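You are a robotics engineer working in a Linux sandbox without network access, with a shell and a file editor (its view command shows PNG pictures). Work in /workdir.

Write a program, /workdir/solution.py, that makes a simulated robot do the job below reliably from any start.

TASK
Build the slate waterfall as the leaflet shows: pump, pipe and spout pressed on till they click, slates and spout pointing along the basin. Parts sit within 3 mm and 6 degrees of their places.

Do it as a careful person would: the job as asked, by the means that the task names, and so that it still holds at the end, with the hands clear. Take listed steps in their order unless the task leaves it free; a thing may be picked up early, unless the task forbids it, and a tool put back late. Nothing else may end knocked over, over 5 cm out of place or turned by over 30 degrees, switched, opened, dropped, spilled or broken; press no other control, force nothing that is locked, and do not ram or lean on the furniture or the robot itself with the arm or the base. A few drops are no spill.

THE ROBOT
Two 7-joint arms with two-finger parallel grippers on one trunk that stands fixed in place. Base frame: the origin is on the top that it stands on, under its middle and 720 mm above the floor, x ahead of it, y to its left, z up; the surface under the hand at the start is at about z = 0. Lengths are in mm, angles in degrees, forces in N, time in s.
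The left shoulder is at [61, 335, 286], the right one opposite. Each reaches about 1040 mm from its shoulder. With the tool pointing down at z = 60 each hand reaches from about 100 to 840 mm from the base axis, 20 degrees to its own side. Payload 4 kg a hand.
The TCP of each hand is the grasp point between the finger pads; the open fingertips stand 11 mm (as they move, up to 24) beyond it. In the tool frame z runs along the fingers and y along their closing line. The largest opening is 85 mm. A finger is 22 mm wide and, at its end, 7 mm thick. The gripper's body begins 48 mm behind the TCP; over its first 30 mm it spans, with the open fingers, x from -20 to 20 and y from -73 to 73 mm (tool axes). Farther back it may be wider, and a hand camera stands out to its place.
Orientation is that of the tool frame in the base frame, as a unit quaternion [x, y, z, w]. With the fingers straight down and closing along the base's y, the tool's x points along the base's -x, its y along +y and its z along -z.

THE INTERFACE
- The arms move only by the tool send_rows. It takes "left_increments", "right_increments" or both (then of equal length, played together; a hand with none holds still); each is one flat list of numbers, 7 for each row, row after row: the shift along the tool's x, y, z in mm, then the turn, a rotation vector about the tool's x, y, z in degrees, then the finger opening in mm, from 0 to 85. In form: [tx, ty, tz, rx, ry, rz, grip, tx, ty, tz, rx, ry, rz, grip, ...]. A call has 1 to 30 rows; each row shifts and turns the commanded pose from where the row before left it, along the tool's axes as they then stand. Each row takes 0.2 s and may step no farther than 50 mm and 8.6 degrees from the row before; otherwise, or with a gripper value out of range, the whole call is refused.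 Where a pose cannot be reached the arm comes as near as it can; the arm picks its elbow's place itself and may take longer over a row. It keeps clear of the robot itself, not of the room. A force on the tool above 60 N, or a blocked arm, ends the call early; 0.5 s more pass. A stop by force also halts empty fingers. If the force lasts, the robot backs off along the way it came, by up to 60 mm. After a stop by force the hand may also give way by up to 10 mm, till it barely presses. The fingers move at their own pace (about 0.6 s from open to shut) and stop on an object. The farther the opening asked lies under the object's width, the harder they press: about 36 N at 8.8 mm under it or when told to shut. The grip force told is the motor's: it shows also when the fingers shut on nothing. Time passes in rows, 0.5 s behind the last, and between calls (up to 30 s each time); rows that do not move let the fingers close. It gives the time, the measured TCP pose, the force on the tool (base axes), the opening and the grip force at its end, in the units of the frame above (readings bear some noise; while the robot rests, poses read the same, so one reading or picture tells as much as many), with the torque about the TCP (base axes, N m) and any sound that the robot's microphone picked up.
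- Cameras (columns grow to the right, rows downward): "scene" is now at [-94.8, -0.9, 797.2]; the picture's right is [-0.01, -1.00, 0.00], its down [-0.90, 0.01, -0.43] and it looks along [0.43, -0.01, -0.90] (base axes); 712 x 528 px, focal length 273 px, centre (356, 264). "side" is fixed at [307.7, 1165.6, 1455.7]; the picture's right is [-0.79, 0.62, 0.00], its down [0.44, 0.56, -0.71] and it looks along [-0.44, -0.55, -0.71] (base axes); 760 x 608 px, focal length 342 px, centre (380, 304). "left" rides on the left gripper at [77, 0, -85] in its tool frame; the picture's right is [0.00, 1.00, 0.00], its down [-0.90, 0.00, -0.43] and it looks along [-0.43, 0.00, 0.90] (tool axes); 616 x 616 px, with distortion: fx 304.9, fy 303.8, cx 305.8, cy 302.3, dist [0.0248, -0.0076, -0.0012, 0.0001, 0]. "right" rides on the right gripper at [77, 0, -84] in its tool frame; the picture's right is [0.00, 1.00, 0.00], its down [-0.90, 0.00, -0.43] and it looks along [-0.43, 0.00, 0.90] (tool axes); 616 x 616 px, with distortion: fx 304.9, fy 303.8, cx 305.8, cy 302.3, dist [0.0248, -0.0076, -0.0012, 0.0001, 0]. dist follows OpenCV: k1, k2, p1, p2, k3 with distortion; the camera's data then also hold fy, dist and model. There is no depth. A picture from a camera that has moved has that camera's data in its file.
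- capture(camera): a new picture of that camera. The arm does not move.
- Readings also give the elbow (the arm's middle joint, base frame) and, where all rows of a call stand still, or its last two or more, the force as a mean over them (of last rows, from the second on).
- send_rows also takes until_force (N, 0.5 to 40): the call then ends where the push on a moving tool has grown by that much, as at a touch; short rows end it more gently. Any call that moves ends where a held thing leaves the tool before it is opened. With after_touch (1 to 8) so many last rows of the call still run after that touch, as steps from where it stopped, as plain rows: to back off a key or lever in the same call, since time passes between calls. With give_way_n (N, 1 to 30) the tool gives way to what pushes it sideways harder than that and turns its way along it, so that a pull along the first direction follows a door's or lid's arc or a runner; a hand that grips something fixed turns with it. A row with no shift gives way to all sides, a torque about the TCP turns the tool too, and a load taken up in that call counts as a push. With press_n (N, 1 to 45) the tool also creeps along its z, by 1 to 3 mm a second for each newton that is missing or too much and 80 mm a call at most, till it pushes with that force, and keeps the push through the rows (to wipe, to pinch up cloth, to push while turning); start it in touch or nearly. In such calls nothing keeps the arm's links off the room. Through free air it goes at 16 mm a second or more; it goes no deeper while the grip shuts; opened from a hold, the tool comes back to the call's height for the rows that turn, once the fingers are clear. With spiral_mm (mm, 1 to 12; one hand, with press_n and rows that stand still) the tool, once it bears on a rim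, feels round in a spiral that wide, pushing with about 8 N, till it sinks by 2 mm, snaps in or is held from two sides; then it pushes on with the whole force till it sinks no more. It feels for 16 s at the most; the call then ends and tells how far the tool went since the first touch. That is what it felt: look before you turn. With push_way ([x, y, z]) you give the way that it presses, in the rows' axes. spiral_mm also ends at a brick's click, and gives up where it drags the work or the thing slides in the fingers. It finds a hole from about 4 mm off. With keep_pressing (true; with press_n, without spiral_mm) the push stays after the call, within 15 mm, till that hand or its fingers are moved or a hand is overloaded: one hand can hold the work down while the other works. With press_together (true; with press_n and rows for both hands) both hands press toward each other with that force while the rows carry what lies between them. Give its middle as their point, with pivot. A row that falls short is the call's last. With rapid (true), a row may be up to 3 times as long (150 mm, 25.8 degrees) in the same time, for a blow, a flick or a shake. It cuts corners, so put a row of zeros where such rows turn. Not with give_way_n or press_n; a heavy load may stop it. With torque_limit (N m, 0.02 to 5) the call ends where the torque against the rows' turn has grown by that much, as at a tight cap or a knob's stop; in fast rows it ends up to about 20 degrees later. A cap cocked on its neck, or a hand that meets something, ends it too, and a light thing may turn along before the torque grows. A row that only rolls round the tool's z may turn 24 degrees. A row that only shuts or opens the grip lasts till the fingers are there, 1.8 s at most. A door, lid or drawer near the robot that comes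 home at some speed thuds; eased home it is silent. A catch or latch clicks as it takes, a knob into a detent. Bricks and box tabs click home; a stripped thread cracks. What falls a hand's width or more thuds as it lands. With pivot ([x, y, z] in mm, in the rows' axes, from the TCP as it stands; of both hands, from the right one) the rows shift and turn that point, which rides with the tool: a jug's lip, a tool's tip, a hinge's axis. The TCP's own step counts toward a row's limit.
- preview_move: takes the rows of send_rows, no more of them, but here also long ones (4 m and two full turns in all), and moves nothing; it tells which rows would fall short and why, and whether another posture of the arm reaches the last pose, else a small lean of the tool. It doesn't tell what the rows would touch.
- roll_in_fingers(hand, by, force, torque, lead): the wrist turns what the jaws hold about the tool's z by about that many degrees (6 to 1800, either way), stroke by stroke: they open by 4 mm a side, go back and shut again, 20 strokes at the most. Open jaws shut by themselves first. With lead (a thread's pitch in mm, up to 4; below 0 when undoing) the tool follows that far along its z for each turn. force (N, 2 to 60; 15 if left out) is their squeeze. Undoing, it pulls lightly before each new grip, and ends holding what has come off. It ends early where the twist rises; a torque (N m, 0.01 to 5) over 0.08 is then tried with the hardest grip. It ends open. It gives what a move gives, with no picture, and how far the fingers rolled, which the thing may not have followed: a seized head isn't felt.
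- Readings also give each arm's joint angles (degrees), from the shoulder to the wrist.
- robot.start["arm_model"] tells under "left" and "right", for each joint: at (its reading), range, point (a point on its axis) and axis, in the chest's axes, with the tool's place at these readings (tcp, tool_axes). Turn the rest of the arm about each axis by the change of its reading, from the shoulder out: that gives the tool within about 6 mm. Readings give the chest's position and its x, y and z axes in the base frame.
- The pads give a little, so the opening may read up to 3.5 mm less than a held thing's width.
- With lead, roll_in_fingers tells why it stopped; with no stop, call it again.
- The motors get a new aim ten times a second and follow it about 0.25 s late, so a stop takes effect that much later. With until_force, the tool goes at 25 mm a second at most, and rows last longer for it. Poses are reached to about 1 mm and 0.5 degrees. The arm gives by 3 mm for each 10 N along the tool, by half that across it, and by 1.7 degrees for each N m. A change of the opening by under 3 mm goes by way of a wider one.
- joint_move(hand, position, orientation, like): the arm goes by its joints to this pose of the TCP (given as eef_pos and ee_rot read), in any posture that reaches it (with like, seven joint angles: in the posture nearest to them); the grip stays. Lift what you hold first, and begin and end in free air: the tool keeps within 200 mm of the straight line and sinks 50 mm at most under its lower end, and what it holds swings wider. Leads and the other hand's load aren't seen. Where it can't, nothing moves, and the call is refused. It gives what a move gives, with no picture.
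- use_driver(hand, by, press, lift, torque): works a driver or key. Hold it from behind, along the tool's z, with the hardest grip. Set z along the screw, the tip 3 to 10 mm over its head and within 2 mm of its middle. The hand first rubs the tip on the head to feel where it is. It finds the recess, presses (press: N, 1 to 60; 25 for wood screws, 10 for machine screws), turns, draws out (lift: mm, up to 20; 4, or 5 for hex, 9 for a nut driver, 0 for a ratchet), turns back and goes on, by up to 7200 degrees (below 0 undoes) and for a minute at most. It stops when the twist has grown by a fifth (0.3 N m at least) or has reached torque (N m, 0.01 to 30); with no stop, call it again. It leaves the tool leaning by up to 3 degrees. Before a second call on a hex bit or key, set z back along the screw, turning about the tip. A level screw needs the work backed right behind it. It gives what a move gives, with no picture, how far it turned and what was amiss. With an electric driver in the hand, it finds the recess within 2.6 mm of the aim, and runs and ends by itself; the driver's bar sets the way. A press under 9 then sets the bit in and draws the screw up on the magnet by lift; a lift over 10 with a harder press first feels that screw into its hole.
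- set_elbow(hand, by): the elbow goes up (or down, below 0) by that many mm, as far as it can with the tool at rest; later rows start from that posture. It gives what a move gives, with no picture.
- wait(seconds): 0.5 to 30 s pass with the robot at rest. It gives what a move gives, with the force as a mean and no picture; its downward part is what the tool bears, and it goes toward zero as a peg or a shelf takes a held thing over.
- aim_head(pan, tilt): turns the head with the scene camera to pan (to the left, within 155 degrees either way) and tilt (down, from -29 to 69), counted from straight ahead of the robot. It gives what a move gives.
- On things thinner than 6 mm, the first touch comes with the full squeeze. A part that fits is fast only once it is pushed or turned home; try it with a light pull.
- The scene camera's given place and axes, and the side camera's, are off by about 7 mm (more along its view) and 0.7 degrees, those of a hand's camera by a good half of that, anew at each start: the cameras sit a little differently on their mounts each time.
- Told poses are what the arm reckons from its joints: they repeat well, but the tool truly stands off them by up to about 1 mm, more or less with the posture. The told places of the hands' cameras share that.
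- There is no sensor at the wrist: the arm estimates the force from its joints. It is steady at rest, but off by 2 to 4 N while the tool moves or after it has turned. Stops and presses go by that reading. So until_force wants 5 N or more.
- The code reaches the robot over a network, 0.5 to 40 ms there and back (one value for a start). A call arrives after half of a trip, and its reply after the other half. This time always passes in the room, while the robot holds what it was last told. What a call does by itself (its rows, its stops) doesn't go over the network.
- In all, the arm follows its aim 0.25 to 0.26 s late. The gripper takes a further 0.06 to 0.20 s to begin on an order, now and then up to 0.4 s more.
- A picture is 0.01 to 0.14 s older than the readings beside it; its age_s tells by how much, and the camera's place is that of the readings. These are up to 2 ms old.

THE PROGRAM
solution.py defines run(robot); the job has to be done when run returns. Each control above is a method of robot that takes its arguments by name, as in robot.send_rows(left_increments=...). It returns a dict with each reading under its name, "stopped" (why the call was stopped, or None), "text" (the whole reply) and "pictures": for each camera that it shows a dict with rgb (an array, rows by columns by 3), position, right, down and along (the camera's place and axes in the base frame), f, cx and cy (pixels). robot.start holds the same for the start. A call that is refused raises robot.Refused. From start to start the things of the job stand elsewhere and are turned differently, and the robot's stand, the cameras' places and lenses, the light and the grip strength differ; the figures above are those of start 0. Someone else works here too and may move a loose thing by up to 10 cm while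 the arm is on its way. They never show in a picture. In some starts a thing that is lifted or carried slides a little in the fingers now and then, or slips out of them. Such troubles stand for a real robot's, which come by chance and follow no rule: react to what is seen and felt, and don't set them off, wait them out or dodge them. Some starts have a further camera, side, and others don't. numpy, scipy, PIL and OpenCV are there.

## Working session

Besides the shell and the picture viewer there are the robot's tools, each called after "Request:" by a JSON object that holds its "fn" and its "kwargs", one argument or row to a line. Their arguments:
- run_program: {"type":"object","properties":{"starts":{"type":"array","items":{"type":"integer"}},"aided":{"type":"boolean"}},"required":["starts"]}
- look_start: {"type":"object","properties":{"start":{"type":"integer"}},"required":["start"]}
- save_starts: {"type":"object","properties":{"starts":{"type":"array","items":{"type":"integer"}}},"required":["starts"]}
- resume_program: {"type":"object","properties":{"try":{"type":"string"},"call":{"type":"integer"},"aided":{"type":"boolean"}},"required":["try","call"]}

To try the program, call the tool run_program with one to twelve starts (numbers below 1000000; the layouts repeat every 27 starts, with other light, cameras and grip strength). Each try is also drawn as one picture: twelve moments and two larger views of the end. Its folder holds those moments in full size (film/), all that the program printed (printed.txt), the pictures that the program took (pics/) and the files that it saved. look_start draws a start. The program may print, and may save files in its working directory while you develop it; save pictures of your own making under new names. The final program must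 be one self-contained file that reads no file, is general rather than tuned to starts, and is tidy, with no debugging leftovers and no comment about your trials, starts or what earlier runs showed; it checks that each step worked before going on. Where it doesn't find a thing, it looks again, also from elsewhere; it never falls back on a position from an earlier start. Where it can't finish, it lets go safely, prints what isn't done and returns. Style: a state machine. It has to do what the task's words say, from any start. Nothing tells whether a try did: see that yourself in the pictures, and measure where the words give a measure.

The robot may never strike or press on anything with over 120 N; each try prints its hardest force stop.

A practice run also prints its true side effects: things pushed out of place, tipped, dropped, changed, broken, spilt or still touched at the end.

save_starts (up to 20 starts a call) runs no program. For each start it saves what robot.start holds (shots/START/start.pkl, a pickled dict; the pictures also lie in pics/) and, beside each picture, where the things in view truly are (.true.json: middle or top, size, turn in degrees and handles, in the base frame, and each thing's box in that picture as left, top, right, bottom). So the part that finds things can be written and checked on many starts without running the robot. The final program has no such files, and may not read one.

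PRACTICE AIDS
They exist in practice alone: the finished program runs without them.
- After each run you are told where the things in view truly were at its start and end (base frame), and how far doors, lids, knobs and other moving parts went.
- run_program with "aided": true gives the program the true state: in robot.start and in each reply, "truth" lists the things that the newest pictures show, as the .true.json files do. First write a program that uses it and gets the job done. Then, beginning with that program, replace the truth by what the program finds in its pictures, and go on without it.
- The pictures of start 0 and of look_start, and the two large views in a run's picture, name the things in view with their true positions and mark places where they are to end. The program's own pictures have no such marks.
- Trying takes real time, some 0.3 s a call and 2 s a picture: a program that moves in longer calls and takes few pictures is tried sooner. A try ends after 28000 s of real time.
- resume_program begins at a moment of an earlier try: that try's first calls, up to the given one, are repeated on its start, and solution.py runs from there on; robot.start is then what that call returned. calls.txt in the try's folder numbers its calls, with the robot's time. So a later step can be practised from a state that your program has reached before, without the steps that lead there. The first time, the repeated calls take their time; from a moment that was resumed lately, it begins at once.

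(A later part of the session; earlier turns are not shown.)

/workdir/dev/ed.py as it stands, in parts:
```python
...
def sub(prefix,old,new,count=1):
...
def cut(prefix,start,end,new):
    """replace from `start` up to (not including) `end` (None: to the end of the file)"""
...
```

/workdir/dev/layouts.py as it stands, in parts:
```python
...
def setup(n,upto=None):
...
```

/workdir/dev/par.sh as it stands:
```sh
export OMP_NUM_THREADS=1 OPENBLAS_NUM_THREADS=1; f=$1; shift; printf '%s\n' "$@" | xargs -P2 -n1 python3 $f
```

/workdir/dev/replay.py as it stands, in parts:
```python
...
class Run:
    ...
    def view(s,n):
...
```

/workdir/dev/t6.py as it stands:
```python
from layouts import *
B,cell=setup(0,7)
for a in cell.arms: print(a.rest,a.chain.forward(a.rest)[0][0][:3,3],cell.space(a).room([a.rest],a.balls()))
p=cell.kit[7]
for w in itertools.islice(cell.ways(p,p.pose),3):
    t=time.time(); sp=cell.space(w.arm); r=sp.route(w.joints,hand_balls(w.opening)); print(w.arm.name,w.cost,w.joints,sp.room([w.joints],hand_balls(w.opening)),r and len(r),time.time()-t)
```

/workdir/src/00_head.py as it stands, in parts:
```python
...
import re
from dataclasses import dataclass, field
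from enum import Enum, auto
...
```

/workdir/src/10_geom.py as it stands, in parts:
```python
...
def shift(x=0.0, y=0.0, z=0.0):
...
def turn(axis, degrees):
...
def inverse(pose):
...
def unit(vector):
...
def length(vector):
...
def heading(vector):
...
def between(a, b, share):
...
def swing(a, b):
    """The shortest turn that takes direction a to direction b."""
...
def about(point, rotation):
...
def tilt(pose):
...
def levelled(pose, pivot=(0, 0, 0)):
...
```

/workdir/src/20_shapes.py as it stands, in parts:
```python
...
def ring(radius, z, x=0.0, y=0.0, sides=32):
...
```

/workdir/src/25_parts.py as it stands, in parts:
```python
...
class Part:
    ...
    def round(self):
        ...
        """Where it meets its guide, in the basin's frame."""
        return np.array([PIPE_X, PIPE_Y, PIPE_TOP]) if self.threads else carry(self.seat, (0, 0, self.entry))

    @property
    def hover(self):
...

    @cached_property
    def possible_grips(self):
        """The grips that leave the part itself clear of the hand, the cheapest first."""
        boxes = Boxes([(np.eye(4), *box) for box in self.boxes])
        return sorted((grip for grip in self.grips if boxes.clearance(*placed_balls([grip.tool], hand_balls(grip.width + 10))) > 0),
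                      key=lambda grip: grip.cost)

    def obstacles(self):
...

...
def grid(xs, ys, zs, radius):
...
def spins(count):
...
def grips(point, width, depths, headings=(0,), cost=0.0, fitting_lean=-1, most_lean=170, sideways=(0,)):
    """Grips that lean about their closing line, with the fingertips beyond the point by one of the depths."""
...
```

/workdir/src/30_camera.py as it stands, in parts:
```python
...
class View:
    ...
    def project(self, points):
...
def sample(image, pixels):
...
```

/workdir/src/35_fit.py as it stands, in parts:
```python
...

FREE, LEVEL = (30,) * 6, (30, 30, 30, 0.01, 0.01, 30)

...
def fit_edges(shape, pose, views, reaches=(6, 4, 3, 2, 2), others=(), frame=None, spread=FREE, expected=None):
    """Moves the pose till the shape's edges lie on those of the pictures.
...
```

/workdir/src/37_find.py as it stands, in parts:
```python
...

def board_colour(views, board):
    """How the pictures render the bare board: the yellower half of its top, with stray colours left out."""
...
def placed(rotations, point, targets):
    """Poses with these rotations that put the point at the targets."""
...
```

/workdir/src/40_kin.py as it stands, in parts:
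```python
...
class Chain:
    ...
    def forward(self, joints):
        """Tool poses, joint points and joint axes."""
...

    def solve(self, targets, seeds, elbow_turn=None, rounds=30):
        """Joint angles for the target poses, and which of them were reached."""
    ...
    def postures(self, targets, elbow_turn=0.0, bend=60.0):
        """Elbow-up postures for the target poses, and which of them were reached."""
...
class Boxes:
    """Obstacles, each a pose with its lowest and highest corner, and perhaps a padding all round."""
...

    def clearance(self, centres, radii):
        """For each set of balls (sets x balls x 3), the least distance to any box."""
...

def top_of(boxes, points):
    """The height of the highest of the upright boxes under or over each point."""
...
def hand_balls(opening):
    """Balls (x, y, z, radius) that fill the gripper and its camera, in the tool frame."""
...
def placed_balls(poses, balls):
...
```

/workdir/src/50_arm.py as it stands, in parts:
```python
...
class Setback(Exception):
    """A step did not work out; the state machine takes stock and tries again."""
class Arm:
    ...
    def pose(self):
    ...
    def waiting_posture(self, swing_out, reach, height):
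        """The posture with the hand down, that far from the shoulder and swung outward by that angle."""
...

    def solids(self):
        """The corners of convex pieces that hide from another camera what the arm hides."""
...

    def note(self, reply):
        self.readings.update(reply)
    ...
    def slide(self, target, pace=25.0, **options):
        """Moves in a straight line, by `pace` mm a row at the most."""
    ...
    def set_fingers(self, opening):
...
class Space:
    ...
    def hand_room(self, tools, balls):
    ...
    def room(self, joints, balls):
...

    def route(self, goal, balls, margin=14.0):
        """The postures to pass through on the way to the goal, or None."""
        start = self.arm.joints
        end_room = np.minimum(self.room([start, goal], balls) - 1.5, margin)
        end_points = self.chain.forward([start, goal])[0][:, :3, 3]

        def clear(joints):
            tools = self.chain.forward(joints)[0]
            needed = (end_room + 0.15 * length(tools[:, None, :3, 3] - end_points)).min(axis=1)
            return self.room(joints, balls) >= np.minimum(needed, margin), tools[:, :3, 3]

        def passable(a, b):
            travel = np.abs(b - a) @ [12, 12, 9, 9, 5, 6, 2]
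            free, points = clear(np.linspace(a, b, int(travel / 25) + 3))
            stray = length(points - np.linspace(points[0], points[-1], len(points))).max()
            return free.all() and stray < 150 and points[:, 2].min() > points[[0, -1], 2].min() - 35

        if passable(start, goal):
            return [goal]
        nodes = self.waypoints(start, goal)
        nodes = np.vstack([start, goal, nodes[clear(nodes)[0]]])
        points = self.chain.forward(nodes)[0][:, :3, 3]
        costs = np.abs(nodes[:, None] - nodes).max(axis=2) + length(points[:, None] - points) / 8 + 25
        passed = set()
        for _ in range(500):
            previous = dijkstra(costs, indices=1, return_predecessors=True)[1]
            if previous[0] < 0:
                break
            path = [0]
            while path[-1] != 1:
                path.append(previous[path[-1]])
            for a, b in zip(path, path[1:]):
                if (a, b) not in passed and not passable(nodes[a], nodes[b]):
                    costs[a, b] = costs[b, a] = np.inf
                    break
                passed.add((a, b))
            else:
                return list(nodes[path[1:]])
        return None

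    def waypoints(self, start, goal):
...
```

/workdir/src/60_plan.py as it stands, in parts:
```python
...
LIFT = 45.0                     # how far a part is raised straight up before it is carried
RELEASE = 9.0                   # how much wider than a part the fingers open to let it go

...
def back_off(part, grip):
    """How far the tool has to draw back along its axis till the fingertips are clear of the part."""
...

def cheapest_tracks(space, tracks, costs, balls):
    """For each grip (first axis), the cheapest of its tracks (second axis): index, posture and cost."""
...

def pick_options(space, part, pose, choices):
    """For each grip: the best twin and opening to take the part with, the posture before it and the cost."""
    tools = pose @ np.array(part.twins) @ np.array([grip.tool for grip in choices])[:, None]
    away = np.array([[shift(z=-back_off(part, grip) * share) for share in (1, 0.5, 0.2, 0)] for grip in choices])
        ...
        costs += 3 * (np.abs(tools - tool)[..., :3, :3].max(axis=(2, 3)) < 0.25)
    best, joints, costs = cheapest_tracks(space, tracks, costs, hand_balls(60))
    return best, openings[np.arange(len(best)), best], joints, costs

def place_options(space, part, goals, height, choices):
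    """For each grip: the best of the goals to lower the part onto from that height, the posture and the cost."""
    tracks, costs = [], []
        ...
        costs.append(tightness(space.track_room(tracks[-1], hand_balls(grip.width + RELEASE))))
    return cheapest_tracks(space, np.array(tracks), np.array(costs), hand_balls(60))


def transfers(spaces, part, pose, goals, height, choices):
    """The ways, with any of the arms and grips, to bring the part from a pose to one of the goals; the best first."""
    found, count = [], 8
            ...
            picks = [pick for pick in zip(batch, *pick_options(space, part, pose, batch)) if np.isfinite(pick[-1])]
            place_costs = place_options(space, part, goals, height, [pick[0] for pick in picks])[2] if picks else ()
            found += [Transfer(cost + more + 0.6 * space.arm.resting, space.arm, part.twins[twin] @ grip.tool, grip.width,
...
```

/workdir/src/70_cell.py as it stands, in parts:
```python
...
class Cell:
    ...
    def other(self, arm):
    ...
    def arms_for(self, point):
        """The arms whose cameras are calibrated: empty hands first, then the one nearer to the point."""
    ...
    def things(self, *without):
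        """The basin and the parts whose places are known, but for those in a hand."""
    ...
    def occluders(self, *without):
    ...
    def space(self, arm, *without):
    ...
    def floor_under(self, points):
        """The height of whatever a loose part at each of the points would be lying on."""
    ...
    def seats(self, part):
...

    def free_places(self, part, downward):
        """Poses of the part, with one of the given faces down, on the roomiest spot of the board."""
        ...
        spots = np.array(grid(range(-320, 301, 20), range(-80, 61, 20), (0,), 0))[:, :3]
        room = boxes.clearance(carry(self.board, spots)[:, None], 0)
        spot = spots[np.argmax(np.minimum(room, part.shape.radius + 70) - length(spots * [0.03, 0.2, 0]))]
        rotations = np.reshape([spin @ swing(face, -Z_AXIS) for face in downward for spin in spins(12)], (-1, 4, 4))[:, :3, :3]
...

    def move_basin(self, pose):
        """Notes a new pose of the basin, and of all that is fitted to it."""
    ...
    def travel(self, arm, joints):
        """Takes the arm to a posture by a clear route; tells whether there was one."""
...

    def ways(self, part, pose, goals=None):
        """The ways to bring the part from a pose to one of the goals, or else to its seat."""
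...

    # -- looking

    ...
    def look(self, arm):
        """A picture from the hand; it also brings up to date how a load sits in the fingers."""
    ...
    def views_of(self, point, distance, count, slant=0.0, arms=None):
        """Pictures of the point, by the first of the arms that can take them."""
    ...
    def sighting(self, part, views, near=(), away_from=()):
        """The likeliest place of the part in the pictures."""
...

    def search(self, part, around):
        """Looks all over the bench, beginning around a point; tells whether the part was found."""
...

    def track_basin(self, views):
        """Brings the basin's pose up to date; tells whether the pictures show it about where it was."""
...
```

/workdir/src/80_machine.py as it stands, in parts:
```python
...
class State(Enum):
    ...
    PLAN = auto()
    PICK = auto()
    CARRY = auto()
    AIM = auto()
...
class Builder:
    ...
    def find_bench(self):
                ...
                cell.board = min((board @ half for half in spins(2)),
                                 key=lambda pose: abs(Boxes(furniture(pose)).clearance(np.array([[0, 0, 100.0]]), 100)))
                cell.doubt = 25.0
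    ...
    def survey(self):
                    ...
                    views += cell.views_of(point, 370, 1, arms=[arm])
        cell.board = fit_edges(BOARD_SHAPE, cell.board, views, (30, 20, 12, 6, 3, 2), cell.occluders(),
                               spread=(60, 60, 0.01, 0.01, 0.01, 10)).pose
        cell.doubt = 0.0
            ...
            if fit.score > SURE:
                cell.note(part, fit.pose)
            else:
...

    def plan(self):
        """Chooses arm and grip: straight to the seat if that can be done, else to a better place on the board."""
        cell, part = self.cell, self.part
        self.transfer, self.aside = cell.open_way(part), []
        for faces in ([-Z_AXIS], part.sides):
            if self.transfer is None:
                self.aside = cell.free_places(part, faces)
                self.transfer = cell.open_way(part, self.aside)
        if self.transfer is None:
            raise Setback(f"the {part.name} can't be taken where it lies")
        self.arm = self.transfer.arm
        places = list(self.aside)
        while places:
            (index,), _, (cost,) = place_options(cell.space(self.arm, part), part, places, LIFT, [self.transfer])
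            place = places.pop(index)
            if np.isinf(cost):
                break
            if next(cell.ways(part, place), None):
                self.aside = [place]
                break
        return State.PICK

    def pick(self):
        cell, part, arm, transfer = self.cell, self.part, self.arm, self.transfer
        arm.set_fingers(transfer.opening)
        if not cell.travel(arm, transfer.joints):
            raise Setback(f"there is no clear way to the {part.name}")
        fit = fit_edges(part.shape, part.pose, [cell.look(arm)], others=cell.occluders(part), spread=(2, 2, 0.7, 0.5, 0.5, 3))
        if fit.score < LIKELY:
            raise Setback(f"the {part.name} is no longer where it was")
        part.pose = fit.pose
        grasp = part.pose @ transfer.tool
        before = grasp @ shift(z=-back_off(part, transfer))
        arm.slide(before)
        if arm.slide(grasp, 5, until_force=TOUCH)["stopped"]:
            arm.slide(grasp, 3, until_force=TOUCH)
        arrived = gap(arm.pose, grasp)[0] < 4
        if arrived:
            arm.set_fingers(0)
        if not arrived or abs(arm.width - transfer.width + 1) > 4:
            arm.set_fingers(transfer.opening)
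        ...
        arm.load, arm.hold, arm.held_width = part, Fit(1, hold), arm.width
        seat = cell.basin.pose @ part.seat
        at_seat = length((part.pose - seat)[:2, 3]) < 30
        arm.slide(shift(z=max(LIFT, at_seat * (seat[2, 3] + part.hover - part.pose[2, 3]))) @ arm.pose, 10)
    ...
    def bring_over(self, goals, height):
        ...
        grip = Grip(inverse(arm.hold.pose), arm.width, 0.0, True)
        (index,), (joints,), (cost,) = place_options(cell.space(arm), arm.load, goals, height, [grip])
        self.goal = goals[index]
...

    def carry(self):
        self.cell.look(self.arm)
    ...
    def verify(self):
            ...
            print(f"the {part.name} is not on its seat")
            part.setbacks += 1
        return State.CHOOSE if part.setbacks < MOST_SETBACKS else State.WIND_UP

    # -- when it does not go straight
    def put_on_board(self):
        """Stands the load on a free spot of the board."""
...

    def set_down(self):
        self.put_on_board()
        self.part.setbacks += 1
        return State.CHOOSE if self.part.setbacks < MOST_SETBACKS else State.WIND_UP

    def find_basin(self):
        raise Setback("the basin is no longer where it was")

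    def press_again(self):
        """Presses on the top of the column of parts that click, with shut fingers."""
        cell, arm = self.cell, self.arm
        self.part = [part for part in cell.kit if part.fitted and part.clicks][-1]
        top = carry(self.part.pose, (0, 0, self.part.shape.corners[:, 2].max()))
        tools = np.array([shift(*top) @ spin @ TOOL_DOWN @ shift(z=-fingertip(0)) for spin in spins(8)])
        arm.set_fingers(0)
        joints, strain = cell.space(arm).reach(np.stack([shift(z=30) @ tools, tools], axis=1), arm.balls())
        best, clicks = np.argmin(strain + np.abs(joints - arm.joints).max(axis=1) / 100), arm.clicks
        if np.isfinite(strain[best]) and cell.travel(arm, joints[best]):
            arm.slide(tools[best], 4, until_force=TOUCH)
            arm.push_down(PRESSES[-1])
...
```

```bash
cd /workdir/dev; export OMP_NUM_THREADS=1 OPENBLAS_NUM_THREADS=1; python3 - <<'EOF'
from ed import *
cut('40','    def clearance(self','def top_of','''    def distances(self, points, which):
        into = self.into[which]
        x, y, z = (np.abs(into[:, :3, :3] @ points.T + into[:, :3, 3:]) - self.half[which, :, None]).swapaxes(0, 1)
        outside = np.sqrt(np.maximum(x, 0) ** 2 + np.maximum(y, 0) ** 2 + np.maximum(z, 0) ** 2)
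        return outside + np.minimum(np.maximum(np.maximum(x, y), z), 0) - self.padding[which, None]

    def clearance(self, centres, radii, ample=40.0):
        """For each set of balls (sets x balls x 3), the least distance to any box, if that is less than ample."""
        sets = centres.reshape(-1, *centres.shape[-2:]).astype(np.float32)
        middles = (sets.min(axis=1) + sets.max(axis=1)) / 2
        bounds = (length(sets - middles[:, None]) + radii).max(axis=1)
        near = self.distances(middles, slice(None)) < bounds + ample
        least = np.full(len(sets), float(ample))
        for box in np.flatnonzero(near.any(axis=1)):
            distances = self.distances(sets[near[box]].reshape(-1, 3), [box]).reshape(-1, sets.shape[1])
            least[near[box]] = np.minimum(least[near[box]], (distances - radii).min(axis=1))
        return least.reshape(centres.shape[:-2])


''')
sub('70','[:, None], 0)\n        spot = spots[np.argmax(np.minimum(room, part.shape.radius + 70) - ','[:, None], 0, part.shape.radius + 70)\n        spot = spots[np.argmax(room - ')
sub('80','100.0]]), 100)))','100.0]]), 100, 200)))')
cut('50','    def route(self',None,'''    def route(self, goal, balls, margin=14.0):
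        """The postures to pass through on the way to the goal, or None."""
        start = self.arm.joints
        end_room = np.minimum(self.room([start, goal], balls) - 1.5, margin)
        end_points = self.chain.places([start, goal])

        def clear(joints):
            needed = (end_room + 0.15 * length(self.chain.places(joints)[:, None] - end_points)).min(axis=1)
            return self.room(joints, balls) >= np.minimum(needed, margin)

        def passable(a, b):
            joints = np.linspace(a, b, int(np.abs(b - a) @ [12, 12, 9, 9, 5, 6, 2] / 25) + 3)
            return clear(joints[1::8]).all() and clear(joints).all()

        if passable(start, goal):
            return self.legs(start, goal)
        nodes = self.waypoints(start, goal)
        nodes = np.vstack([start, goal, nodes[clear(nodes)]])
        points = self.chain.places(nodes)
        costs = np.abs(nodes[:, None] - nodes).max(axis=2) + length(points[:, None] - points) / 8 + 25
        passed = set()
        for _ in range(300):
            previous = dijkstra(costs, indices=1, return_predecessors=True)[1]
            if previous[0] < 0:
                break
            path = [0]
            while path[-1] != 1:
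                path.append(previous[path[-1]])
            for a, b in itertools.pairwise(path):
                if (a, b) not in passed and not passable(nodes[a], nodes[b]):
                    # Legs that run close beside a barred one are tried later.
                    near_a, near_b = (np.exp(-(length(points - points[end]) / 90) ** 2) for end in (a, b))
                    costs += 4 * np.outer(near_a, near_b)
                    costs += 4 * np.outer(near_b, near_a)
                    costs[a, b] = costs[b, a] = np.inf
                    break
                passed.add((a, b))
            else:
                return [posture for a, b in itertools.pairwise(path) for posture in self.legs(nodes[a], nodes[b])]
        return None

    def legs(self, a, b):
        """Splits a move of the joints till the tool keeps near the straight line in each piece."""
        points = self.chain.places(np.linspace(a, b, 15))
        stray = length(points - np.linspace(points[0], points[-1], 15)).max()
        if stray < 150 and points[:, 2].min() > points[[0, -1], 2].min() - 35:
            return [b]
        return self.legs(a, (a + b) / 2) + self.legs((a + b) / 2, b)

    def waypoints(self, start, goal):
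        """Postures above the ends and along the way between them, and some close around the shoulder."""
        seeds, targets = [], []
        for share in (0, 0.25, 0.5, 0.75, 1):
            joints = start + share * (goal - start)
            tool = self.chain.forward(joints)[0][0]
            sideways = [(0, 0), (70, 0), (-70, 0), (0, 70), (0, -70), (-150, 0)]
            moved = [shift(x, y, rise) @ tool for rise in (-40, 0, 35, 75, 120, 170) for x, y in sideways]
            targets += moved + [tool @ shift(z=-back) for back in (40, 100)]
            seeds += [joints] * (len(targets) - len(seeds))
        around = self.arm.ring_road.copy()
        around[:, 6] = (start[6] + goal[6]) / 2
        return np.vstack([self.chain.solve(targets, seeds, rounds=12)[0], around])


''')
sub('40','''    def solve(self''','''    def places(self, joints):
        return self.forward(joints)[0][:, :3, 3]

    def solve(self''')
sub('50','''    def solids(self):''','''    @cached_property
    def ring_road(self):
        return np.array([self.waiting_posture(angle, reach, height) for angle in range(-75, 76, 25)
                         for reach, height in ((230, 230), (260, 310), (370, 215))])

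    def solids(self):''')
EOF
timeout 200 python3 t6.py; timeout -s INT 200 python3 -m cProfile -s cumtime pl.py 0 2>&1 | head -24 | cut -c1-140;
```

```text
[-114.6   -1.1   -0.   107.1    0.    73.9   -0.4] [-61.3 598.1 310. ] [40.]
[-114.5   -1.2   -0.   107.2    0.    73.9   -0.5] [ -60.2 -597.5  310. ] [40.]
left 1.6126352729247073 [ 57.5  48.9   0.   75.7   8.1  47.6 -41.6] [19.7] 3 0.42296624183654785
left 1.7968452168908904 [ 54.1  55.1   0.   61.    0.   64.  -33.1] [21.2] 3 0.6959824562072754
left 2.06460098438346 [ 51.2  64.1   0.   41.6  -5.   82.9 -29.2] [20.2] 4 1.227696180343628
0 r2 r1 l1 l2 l5(w56,0/0) r2 r2 l2 r4(w39,10/10) r7(w39,25/20) [20s]
         7764932 function calls (7746483 primitive calls) in 23.646 seconds

   Ordered by: cumulative time

   ncalls  tottime  percall  cumtime  percall filename:lineno(function)
    549/1    0.010    0.000   23.650   23.650 {built-in method builtins.exec}
        1    0.001    0.001   23.650   23.650 pl.py:1(<module>)
       10    0.000    0.000   20.443    2.044 80_machine.py:156(plan)
       10    0.000    0.000   20.442    2.044 70_cell.py:113(open_way)
    90/89    0.000    0.000   19.263    0.216 {built-in method builtins.next}
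       20    0.003    0.000   19.261    0.963 70_cell.py:116(<genexpr>)
       21    0.003    0.000   14.432    0.687 60_plan.py:72(transfers)
       60    0.003    0.000   12.428    0.207 60_plan.py:30(cheapest_tracks)
       54    0.066    0.001   12.424    0.230 50_arm.py:164(reach)
     1015    2.248    0.002   11.265    0.011 40_kin.py:36(solve)
       32    0.018    0.001   11.036    0.345 60_plan.py:41(pick_options)
    16838    4.621    0.000    5.799    0.000 40_kin.py:17(forward)
      209    0.032    0.000    5.390    0.026 40_kin.py:57(postures)
     9833    0.931    0.000    5.030    0.001 40_kin.py:83(clearance)
       11    0.131    0.012    4.759    0.433 50_arm.py:185(route)
     1667    0.339    0.000    3.567    0.002 50_arm.py:152(link_room)
       28    0.010    0.000    3.391    0.121 60_plan.py:61(place_options)
      859    0.015    0.000    2.886    0.003 50_arm.py:191(clear)
```

```bash
cd /workdir/dev; time timeout 570 bash par.sh pl.py $(seq 1 26) > /tmp/pl.txt 2>&1; sort -n /tmp/pl.txt
```

```text
1 r2 r1 l1 l2 l2 r4(w50,22/30)>r2 r2 l2 r4(w39,10/10) l3 [30s]
2 r4(w34,12/20) r1 l1 l2 l6(w56,0/0) r2 r2 l2 l4(w39,10/10) r3 [25s]
3 r3 FAIL:filter block l1 l2 l2 r2 l2 r3(w50,0/0)>l2 r4(w39,10/10) r3 [33s]
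4 r2 r2(w24,10/10)>r1 l1 l2 r5(w56,0/0) r2 r6(w44,15/20) l5(w22,40/40) r4(w39,10/10) l4(w39,10/10) [26s]
5 r3 l1 l1 l2 l2 l4(w50,10/10) r2 r4(w22,10/10) r5(w39,10/10) r3 [22s]
6 r3 r1 l1 r1 l2 r2 l3 r6(w22,10/10) r4(w39,10/10) l4(w39,10/10) [22s]
7 r3(w46,4/30)>r1 r5(w36,10/100)>l5(w36,10/80)>r5(w36,50/40)>l1 l1 l2 l2(w56,3/10)>l1 r2 r2 l2 r4(w39,10/10) r6(w39,23/20) [69s]
8 FAIL:pump r2 l1 l2 l2 r2 r2 l2 r4(w39,10/10) r4(w39,10/10) [25s]
9 r10(w34,40/40)>r1 r3 l1 l2 FAIL:long slate r2 l4(w44,18/20) r4(w22,10/10)>l2 r4(w39,10/10) r3 [34s]
10 r3 r5(w36,40/40)>r1 l1 l2 l3 l3 r2 r5(w22,10/10)>l2 l2(w39,30/30)>r4(w39,10/10) r4(w39,0/0) [77s]
11 r2 r6(w36,10/100)>r4(w36,50/40)>r1 l1 l2 l2 l2 l2 l2 l4(w39,10/10) r3 [42s]
12 r2 r2 r5(w14,50/50) r5(w34,40/40) r2 r6(w50,10/10) r3 r5(w22,20/20) r2(w39,30/30)>r4(w39,10/10) r5(w39,10/10) [24s]
13 r1 r2 l1 l2 l2 r2 l4(w44,20/20) l2 r4(w39,10/10) l3 [26s]
14 r4(w34,10/10) r2 l1 l2 l2 r2 l3 l6(w22,20/20) l4(w39,10/10) r3 [26s]
15 r8(w8,30/30)>l1 r1(w24,10/10)>l1 l1 l2 l2 r2 r6(w44,32/40) l5(w50,30/30)>l2 r4(w39,10/10) r3 [39s]
16 r2 FAIL:filter block l1 l2 l2 r2 l3(w70,0/0)>l2 l7(w22,30/30) r4(w39,10/10) l3 [28s]
17 r2 r1 l1 l2 l2 l3 l2 r5(w8,20/20)>l2 l4(w39,10/10) l3 [37s]
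18 r4(w46,37/40)>r1 r5(w36,10/100)>l6(w36,40/50)>r1 l1 l2 l2 r2 r2 l2 r4(w39,10/10) l4(w39,10/10) [41s]
19 r1 r1 l1 l2 l2 r2 l2 l2 l5(w39,10/10) r3 [23s]
20 r4(w34,5/20) r2 l1 l2 l2 r2 l3(w70,0/0)>l2 r2 r4(w39,10/10) r6(w39,23/20) [20s]
21 r7(w8,19/30)>r1 r1 l1 l2 l3 r2 r2 l2 r4(w39,10/10) r6(w39,24/20) [28s]
22 r2 r6(w36,0/0) r5(w14,50/50) r5(w34,40/40) r2 r3 r8(w44,10/10) r3 r5(w39,10/10) r5(w39,20/20) [22s]
23 r7(w34,51/50)>r1 r2 l1 l2 l2 r2 r2 l5(w22,20/20) r4(w39,10/10) l5(w39,21/90)>r5(w39,64/10) [49s]
24 r2 r9(w36,62/60)>l1 l1 r1 l2 r2 r2 r3(w50,0/0)>l2 r4(w39,10/10) l4(w39,10/10) [27s]
25 r2 r1 l1 l2 l2 r2 r2 r2 r4(w39,10/10) l3 [21s]
26 r4(w34,20/20) r3 l1 l2 l2 r2 l2 l3 r6(w39,25/20) r4(w39,10/10) [19s]
real	7m50.962s
user	12m53.017s
sys	0m3.220s
```

```bash
cd /workdir/dev; cat > pl2.py <<'EOF'
from layouts import *
for arg in sys.argv[1:]:
  n,k=map(int,arg.split(':')); B,cell=setup(n,k); p=cell.kit[k]
  for nopipe in (0,1)[:1+(k<2)]:
    if nopipe: cell.kit[2].pose=None
    s=f'{n} {p.name} nopipe {nopipe}'
    for a in cell.arms:
        sp=cell.space(a,p); G=p.possible_grips
        T=np.array([p.pose@t@g.tool for g in G for t in p.twins]); W=np.repeat([g.width for g in G],len(p.twins)); r=np.zeros(len(T))
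        for w in set(W): r[W==w]=sp.hand_room(T[W==w],hand_balls(min(85,w+6)))
        r[T[:,2,2]>-.1]=-99; ok=r>.7
        s+=f'\n    {a.name} bestroom {r.max():.1f} free {ok.sum()}/{len(T)}'
        if ok.any():
            s+=f' ik {a.chain.postures(T[ok])[1].sum()} reach {np.isfinite(sp.reach(T[ok][:,None],hand_balls(60))[1]).sum()}'
            b,o,j,c=pick_options(sp,p,p.pose,G); f=np.flatnonzero(np.isfinite(c)); s+=f' picks {len(f)}'
            for i in f[np.argsort(c[f])][:3]: s+=f'\n       cost {c[i]:.1f} w {G[i].width} axis {(p.pose@p.twins[b[i]]@G[i].tool)[:3,2].round(2).tolist()} {j[i].round()} place {place_options(sp,p,cell.free_places(p,[-Z_AXIS]),LIFT,[G[i]])[2]} route {sp.route(j[i],hand_balls(o[i])) is not None}'
    print(s,flush=True)
EOF
bash par.sh pl2.py 3:1 16:1 8:0 9:4
```

```text
16 filter block nopipe 0
    left bestroom 1.8 free 1/980 ik 0 reach 0 picks 0
    right bestroom 1.8 free 1/980 ik 0 reach 0 picks 0
3 filter block nopipe 0
    left bestroom 22.1 free 52/980 ik 0 reach 0 picks 0
    right bestroom 22.1 free 52/980 ik 22 reach 6 picks 0
3 filter block nopipe 1
    left bestroom 22.1 free 134/980 ik 15 reach 42 picks 39
       cost 2.5 w 36 axis [-0.38, 0.52, -0.77] [ 19.  37.   0. 134.  30.  48.   7.] place [0.1] route True
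       cost 2.5 w 36 axis [-0.38, 0.52, -0.77] [  19.   37.    0.  134. -150.  -48.    7.] place [0.1] route True
       cost 2.7 w 36 axis [-0.38, 0.52, -0.77] [ 19.  38.   0. 133.  30.  48.   7.] place [0.2] route True
    right bestroom 22.1 free 134/980 ik 97 reach 81 picks 73
       cost 0.7 w 36 axis [-0.2, 0.28, -0.94] [ 71.  65.  -0.  41. -18.  63.  62.] place [0.4] route True
       cost 0.8 w 36 axis [-0.2, 0.28, -0.94] [ 71.  66.  -0.  40. -18.  64.  62.] place [0.4] route True
       cost 1.0 w 36 axis [-0.2, 0.28, -0.94] [  71.   65.   -0.   41.  -18.   63. -118.] place [0.1] route True
16 filter block nopipe 1
    left bestroom 20.5 free 77/980 ik 0 reach 6 picks 4
       cost 9.0 w 36 axis [-0.03, 0.94, -0.34] [  52.   66.    0.  132. -139.  -56.  -12.] place [inf] route False
       cost 9.8 w 36 axis [-0.03, 0.94, -0.34] [  53.   65.    0.  131. -140.  -57.  -11.] place [inf] route True
       cost 11.0 w 36 axis [-0.03, 0.94, -0.34] [  52.   65.    0.  132. -138.  -56.  -12.] place [inf] route False
    right bestroom 20.5 free 77/980 ik 69 reach 67 picks 67
       cost 1.1 w 36 axis [-0.01, 0.34, -0.94] [  75.   63.   -0.   46.   -7.   52. -160.] place [0.1] route True
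       cost 1.2 w 36 axis [-0.01, 0.34, -0.94] [  75.   63.   -0.   46.   -7.   52. -160.] place [0.] route True
       cost 1.2 w 36 axis [-0.02, 0.5, -0.87] [ 74.  57.  -0.  65. -18.  30.  32.] place [0.5] route True
9 long slate nopipe 0
    left bestroom -1.1 free 0/383
    right bestroom -1.1 free 0/383
8 pump nopipe 0
    left bestroom 11.7 free 26/1634 ik 0 reach 0 picks 0
    right bestroom 11.7 free 26/1634 ik 24 reach 4 picks 0
8 pump nopipe 1
    left bestroom 15.9 free 50/1634 ik 12 reach 12 picks 12
       cost 7.8 w 8 axis [-0.33, 0.3, -0.9] [ -7.  24.   0. 137.  30.  42.  41.] place [0.] route True
       cost 8.1 w 8 axis [-0.4, 0.43, -0.81] [  3.  31.   0. 134.  33.  48.  29.] place [0.4] route True
       cost 8.6 w 8 axis [-0.4, 0.43, -0.81] [   3.   31.    0.  134.   33.   48. -151.] place [0.1] route True
    right bestroom 15.9 free 50/1634 ik 40 reach 20 picks 20
       cost 7.5 w 8 axis [-0.22, 0.51, -0.83] [ 69.  62.  -0.  53. -34.  44.  56.] place [0.6] route True
       cost 7.5 w 8 axis [-0.01, 0.39, -0.92] [  76.   63.   -0.   43.   -8.   51. -161.] place [0.] route True
       cost 7.8 w 8 axis [-0.18, 0.36, -0.91] [  72.   69.   -0.   31.  -18.   64. -140.] place [0.] route True
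```

```bash
cd /workdir/dev; export OMP_NUM_THREADS=1 OPENBLAS_NUM_THREADS=1; python3 - <<'EOF'
from ed import *
sub('00','dataclass, field','dataclass, field, replace')
cut('70','    def free_places(self','    def move_basin','''    def clutter(self, *without):
        return Boxes(self.obstacles(*without) + [(self.board, *box) for box in SURROUNDINGS + SUPPORTS[2:]])

    def free_places(self, part, downward):
        """Poses of the part, with one of the given faces down, on the two roomiest spots of the board."""
        clutter, places = self.clutter(part), []
        spots = np.array(grid(range(-320, 321, 20), range(-100, 81, 20), (0,), 0))[:, :3]
        merit = clutter.clearance(carry(self.board, spots)[:, None], 0, part.shape.radius + 70) - length(spots * [0.06, 0.2, 0])
        rotations = np.reshape([spin @ swing(face, -Z_AXIS) for face in downward for spin in spins(12)], (-1, 4, 4))[:, :3, :3]
        heights = (rotations[:, 2] @ (part.shape.middle - part.shape.corners).T).max(axis=1)
        for _ in range(2):
            spot = spots[np.argmax(merit)]
            merit[length(spots - spot) < 110] = -np.inf
            poses = self.board @ placed(rotations, part.shape.middle, spot + Z_AXIS * heights[:, None])
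            places += list(poses[clutter.clearance(*placed_balls(poses, part.balls())) > 6])
        return places

''')
cut('70','    def ways(self','    # -- looking','''    def ways(self, part, goals=None, choices=None, without=()):
        """The ways to bring the part to one of the goals, or else to its seat; the best first."""
        spaces = [self.space(arm, part, *without) for arm in self.arms_for(part.middle)]
        if goals is None:
            return transfers(spaces, part, self.seats(part), part.hover, [grip for grip in part.possible_grips if grip.fits])
        return transfers(spaces, part, goals, LIFT, part.possible_grips if goals else [])

    def open_way(self, ways):
        """The first of the ways to whose beginning there is a route."""
        return next((way for way in itertools.islice(ways, 5) if self.space(way.arm).route(way.joints, hand_balls(way.opening))), None)

    def shoves(self, part):
        """Ways to push the part to where it has more room, each with the step that it is to make."""
        clutter, balls = self.clutter(part), part.balls()
        steps = carry(turn(Z_AXIS, heading(part.pose[:3, 0])), np.vstack([ring(far, 0, sides=16) for far in (30, 60, 90, 120)]))
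        merit = clutter.clearance((part.middle + steps)[:, None], 0, 75) - length(steps) / 12
        good = self.floor_under(part.middle + 1.2 * steps) == self.floor_under(part.middle)
        needed = min(clutter.clearance(*placed_balls([part.pose], balls))[0], 0) - 2
        for share in (0.25, 0.5, 0.75, 1):
            good &= clutter.clearance(*placed_balls([shift(*share * step) @ part.pose for step in steps], balls)) > needed
        for step in steps[good][np.argsort(-merit[good])[:12]]:
            behind = ((part.middle - carry(part.pose, part.shape.corners)) @ unit(step)).max() + PUSHING_GAP
            point = part.middle - behind * unit(step)
            point[2] = self.floor_under(part.middle) + 8
            pushes = [replace(grip, tool=inverse(part.pose) @ grip.tool)
                      for grip in grips(point, 0, (0,), heading(step) + np.arange(0, 360, 45), most_lean=30)]
            ways = self.ways(replace(part, grips=pushes, twins=(np.eye(4),)), [shift(*step) @ part.pose], without=[part])
            if way := self.open_way(ways):
                yield way, step

''')
sub('70','goals=None, choices=None, without','goals=None, without')
sub('60','def transfers(spaces, part, pose, goals','def transfers(spaces, part, goals')
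sub('60','bring the part from a pose to','bring the part to')
sub('60','pick_options(space, part, pose, ','pick_options(space, part, ',0)
sub('60','tools = pose @ np.array(part.twins)','tools = part.pose @ np.array(part.twins)')
sub('60','''RELEASE = 9.0 ''','''PUSHING_GAP = 21.0              # how far behind a part the fingers come down to push it
RELEASE = 9.0 ''')
cut('80','    def plan(self):','    def pick(self)','''    def plan(self):
        """Takes the part straight to its seat if it can; else sets it aside, clears a neighbour away or pushes it free."""
        cell, part = self.cell, self.part
        self.transfer, self.aside = cell.open_way(cell.ways(part)), []
        if self.transfer or self.plan_aside(part):
            return State.PICK
        neighbours = [other for other in cell.things(part) if not other.fitted and length(other.middle - part.middle) < 140]
        for neighbour in sorted(neighbours, key=lambda other: length(other.middle - part.middle)):
            if any(cell.ways(part, cell.free_places(part, [-Z_AXIS]), [neighbour])) and self.plan_aside(neighbour):
                self.part = neighbour
                return State.PICK
        for self.transfer, step in cell.shoves(part):
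            self.goal = shift(*step) @ part.pose
            return State.SHOVE
        raise Setback(f"the {part.name} can't be taken where it lies")

    def plan_aside(self, mover):
        """Plans to put a part on a free spot, best on one that lets the job go straight on; tells whether it can."""
        cell, lies = self.cell, mover.pose
        for faces in ([-Z_AXIS], mover.sides):
            self.aside = cell.free_places(mover, faces)
            self.transfer = cell.open_way(cell.ways(mover, self.aside))
            if self.transfer:
                _, (costs,) = place_options(cell.space(self.transfer.arm, mover), mover, self.aside, LIFT, [self.transfer])
                for index in np.argsort(costs)[:min(np.isfinite(costs).sum(), 14)]:
                    mover.pose = self.aside[index]
                    if any(cell.ways(self.part)):
                        self.aside = [mover.pose]
                        break
                mover.pose = lies
                return True
        return False

    def approach(self):
        """Brings the open fingers to the part, whose place is checked on the way; gives the pose they came from."""
        cell, part, transfer = self.cell, self.part, self.transfer
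        arm = self.arm = transfer.arm
        arm.set_fingers(transfer.opening)
        if not cell.travel(arm, transfer.joints):
            raise Setback(f"there is no clear way to the {part.name}")
        fit = fit_edges(part.shape, part.pose, [cell.look(arm)], others=cell.occluders(part), spread=(2, 2, 0.7, 0.5, 0.5, 3))
        if fit.score < LIKELY:
            raise Setback(f"the {part.name} is no longer where it was")
        part.pose = fit.pose
        grasp = part.pose @ transfer.tool
        before = grasp @ shift(z=-back_off(part, transfer))
        arm.slide(before)
        if arm.slide(grasp, 5, until_force=TOUCH)["stopped"]:
            arm.slide(grasp, 3, until_force=TOUCH)
        if gap(arm.pose, grasp)[0] > 4:
            self.back_out(before)
        return before

    def back_out(self, before):
        self.arm.set_fingers(self.transfer.opening)
        self.arm.slide(before, 10)
        self.part.failed_grasps.append(before)
        raise Setback(f"the fingers did not get to the {self.part.name}")

    def shove(self):
        before = self.approach()
        arm, back = self.arm, inverse(self.arm.aim) @ before
        arm.slide(self.goal @ self.transfer.tool, 5, until_force=TOUCH)
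        arm.slide(between(arm.aim, before, 3 / gap(arm.aim, before)[0]) @ back, 10)
        self.part.pose = self.goal
        return self.count_detour()

''')
cut('80','    def pick(self)','        seat = cell.basin.pose @ part.seat\n        at_seat','''    def pick(self):
        before = self.approach()
        cell, part, arm = self.cell, self.part, self.arm
        arm.set_fingers(0)
        if abs(arm.width - self.transfer.width + 1) > 4:
            self.back_out(before)
        hold = inverse(self.transfer.tool)
        hold[[0, 2], 3] += (inverse(arm.pose) @ part.pose @ self.transfer.tool)[[0, 2], 3]
        arm.load, arm.hold, arm.held_width = part, Fit(1, hold), arm.width
''')
cut('80','    def set_down(self)','    def press_again','''    def set_down(self):
        self.put_on_board()
        return self.count_detour()

    def count_detour(self):
        self.part.setbacks += 1
        return State.CHOOSE if self.part.setbacks < MOST_SETBACKS else State.WIND_UP

    def find_basin(self):
        """Looks from higher up where the basin has got to."""
        cell, arm = self.cell, self.arm
        arm.slide(shift(z=max(0, cell.board[2, 3] + PIPE_TOP + 45 - arm.pose[2, 3])) @ arm.aim, 10, until_force=TOUCH)
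        cell.surveyed = False
        views = cell.views_of(cell.basin.middle, 340, 2) or [cell.look(arm)]
        cell.surveyed = True
        cell.track_basin(views, find_rim(views, cell.basin.pose))
        raise Setback("the basin was not where it had been")

''')
sub('80','''            part.setbacks += 1
        return State.CHOOSE if part.setbacks < MOST_SETBACKS else State.WIND_UP
''','''        return State.CHOOSE if part.fitted else self.count_detour()
''')
sub('80','    PICK = auto()\n','    SHOVE = auto()\n    PICK = auto()\n')
cut('80','        (index,), (joints,), (cost,) = place_options(cell.space(arm)','    def carry(self)','''        (joints,), (costs,) = place_options(cell.space(arm), arm.load, goals, height, [grip])
        for index in np.argsort(costs + np.abs(joints - arm.joints).max(axis=1) / 400)[:3]:
            self.goal = goals[index]
            if np.isfinite(costs[index]) and cell.travel(arm, joints[index]):
                return True
        return False

''')
cut('60','def cheapest_tracks','def pick_options','''def add_strain(space, tracks, costs):
    """For tracks (two axes of them) that cost that much: the postures to begin in, and the costs with the arm's strain."""
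    joints, open_ = np.zeros((*costs.shape, 7)), np.isfinite(costs)
    if open_.any():
        joints[open_], strain = space.reach(tracks[open_], hand_balls(60))
        costs[open_] += strain + (joints[open_][:, 6] / 200) ** 2
    return joints, costs


''')
cut('60','    best, joints, costs = cheapest_tracks','def place_options','''    joints, costs = add_strain(space, tracks, costs)
    best = np.arange(len(costs)), costs.argmin(axis=1)
    return best[1], openings[best], joints[best], costs[best]


''')
sub('60','cheapest_tracks(space, np.array(tracks), np.array(costs), hand_balls(60))','add_strain(space, np.array(tracks), np.array(costs))')
sub('60','"""For each grip: the best of the goals to lower the part onto from that height, the posture and the cost."""','"""For each grip and goal: the posture to lower the part in from that height, and the cost."""')
sub('60','in picks])[2] if picks','in picks])[1].min(axis=1) if picks')
cut('70','    def track_basin(self',None,'''    def track_basin(self, views, guess=None):
        """Brings the basin's pose up to date; tells whether the pictures show it about where it was, or at the guess."""
        def fit_from(pose, reaches):
            return fit_edges(self.basin.shape, pose, views, reaches, self.occluders(self.basin), spread=(30, 30, 1, 0.01, 0.01, 30))

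        guess = self.basin.pose if guess is None else guess
        fit = fit_from(guess, (9, 6, 4, 2, 2))
        if fit.score < SURE:
            fit = max(fit, *(fit_from(guess @ shift(*step), (20, 12, 6, 4, 2, 2)) for step in ring(9, 0, sides=6)))
        if fit.score > LIKELY:
            self.move_basin(fit.pose)
        return fit.score > LIKELY


''')
sub('37','def board_colour','''def find_rim(views, around):
    """The pose near the given one at which the pictures best show the basin's rim."""
    step, half = 2, 130
    xs, ys = np.meshgrid(*[np.arange(-half, half + 1) * step] * 2)
    pattern = np.full((81, 111), -0.5, np.float32)
    pattern[4:-4, 4:-4], pattern[7:-7, 7:-7] = 1, 0
    fits = []
    for turned in (around @ turn(Z_AXIS, angle) for angle in range(-60, 61, 2)):
        points = carry(turned, np.stack([xs, ys, 0 * xs + RIM], axis=-1))
        share = np.mean([sample(view.share("basin"), view.project(points)) for view in views], axis=0, dtype=np.float32)
        _, score, _, corner = cv2.minMaxLoc(cv2.matchTemplate(share, pattern, cv2.TM_CCORR))
        fits.append(Fit(score, turned @ shift(*step * (np.add(corner, (55, 40)) - half))))
    return max(fits).pose


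def board_colour''')
cut('70','    def note(self','    def search(self','''    def note(self, part, pose, views):
        """Notes where the pictures show the part. If it is all but level and all but on the floor, it stands on it."""
        shape = part.shape
        if part.reversible:
            outward = self.board[:3, 1] * np.sign(self.board[:3, 1] @ (pose[:3, 3] - self.board[:3, 3]))
            top = Z_AXIS + 0.3 * (outward if part.pose is None else part.pose[:3, 2])
            pose = pose @ about(shape.middle, turn(X_AXIS, 180 * (pose[:3, 2] @ top < 0)))
        level = levelled(pose, shape.middle)
        afloat = carry(level, shape.corners)[:, 2].min() - self.floor_under(carry(pose, shape.middle))
        if tilt(pose) < 3 and abs(afloat) < 6:
            pose = fit_edges(shape, shift(z=-afloat) @ level, views, (4, 3, 2), self.occluders(part), spread=STANDING).pose
        part.pose = pose

    def inspect(self, part, point):
        """Looks for the part from close by the point; tells whether it was found."""
        for _ in range(3):
            views = self.views_of(point, 135 + 1.3 * part.shape.radius, 2, slant=22)
            fit = self.sighting(part, views, near=[point])
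            if fit.score < MAYBE:
                break
            before, point = point, carry(fit.pose, part.shape.middle)
            if fit.score > LIKELY and length(point - before) < 45:
                self.note(part, fit.pose, views)
                return True
        return False

''')
sub('80','cell.note(part, fit.pose)','cell.note(part, fit.pose, views)')
sub('35','FREE, LEVEL = (30,) * 6, (30, 30, 30, 0.01, 0.01, 30)','FREE, LEVEL, STANDING = (30,) * 6, (30, 30, 30, 0.01, 0.01, 30), (40, 40, 0.01, 0.01, 0.01, 20)')
sub('80',''', cell.occluders(),
                               spread=(60, 60, 0.01, 0.01, 0.01, 10)).pose''',''', cell.occluders(), spread=STANDING).pose''')
EOF
sed -i 's/p.pose=B.aside\[place_options(cell.space(T.arm,p),p,B.aside,LIFT,\[T\])\[0\]\[0\]\]; s+=.>./q=B.part; q.pose=B.aside[place_options(cell.space(T.arm,q),q,B.aside,LIFT,[T])[1][0].argmin()]; B.part=p; s+=(q is not p)*q.name+f"@{carry(inverse(cell.board),q.middle)[:2].round()}>"/' pl.py
bash par.sh pl.py 3:1:2 16:1:2 8:0:1:2 9:4:5 7:1 23:9
```

```text
16 l1(w14,10/10)pipe@[100.   0.]>r2 l1 [12s]
3 l1(w14,10/10)pipe@[100.   0.]>r2 l1 [20s]
9 SHOVE[-29.   9.]>r8(w56,20/20)@[-280.  -60.]>r1 r2 [9s]
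8 l1(w14,22/10)pipe@[100.   0.]>r8(w8,23/40)@[-280. -100.]>r1 r2 l1 [28s]
23 l5(w39,21/90)@[220. -80.]>r7(w39,55/20) [12s]
7 r5(w36,10/100)@[ 100. -100.]>r5(w36,0/90)@[ 100. -100.]>r5(w36,0/90)@[ 100. -100.]>r5(w36,0/90)@[ 100. -100.]> [75s]
```

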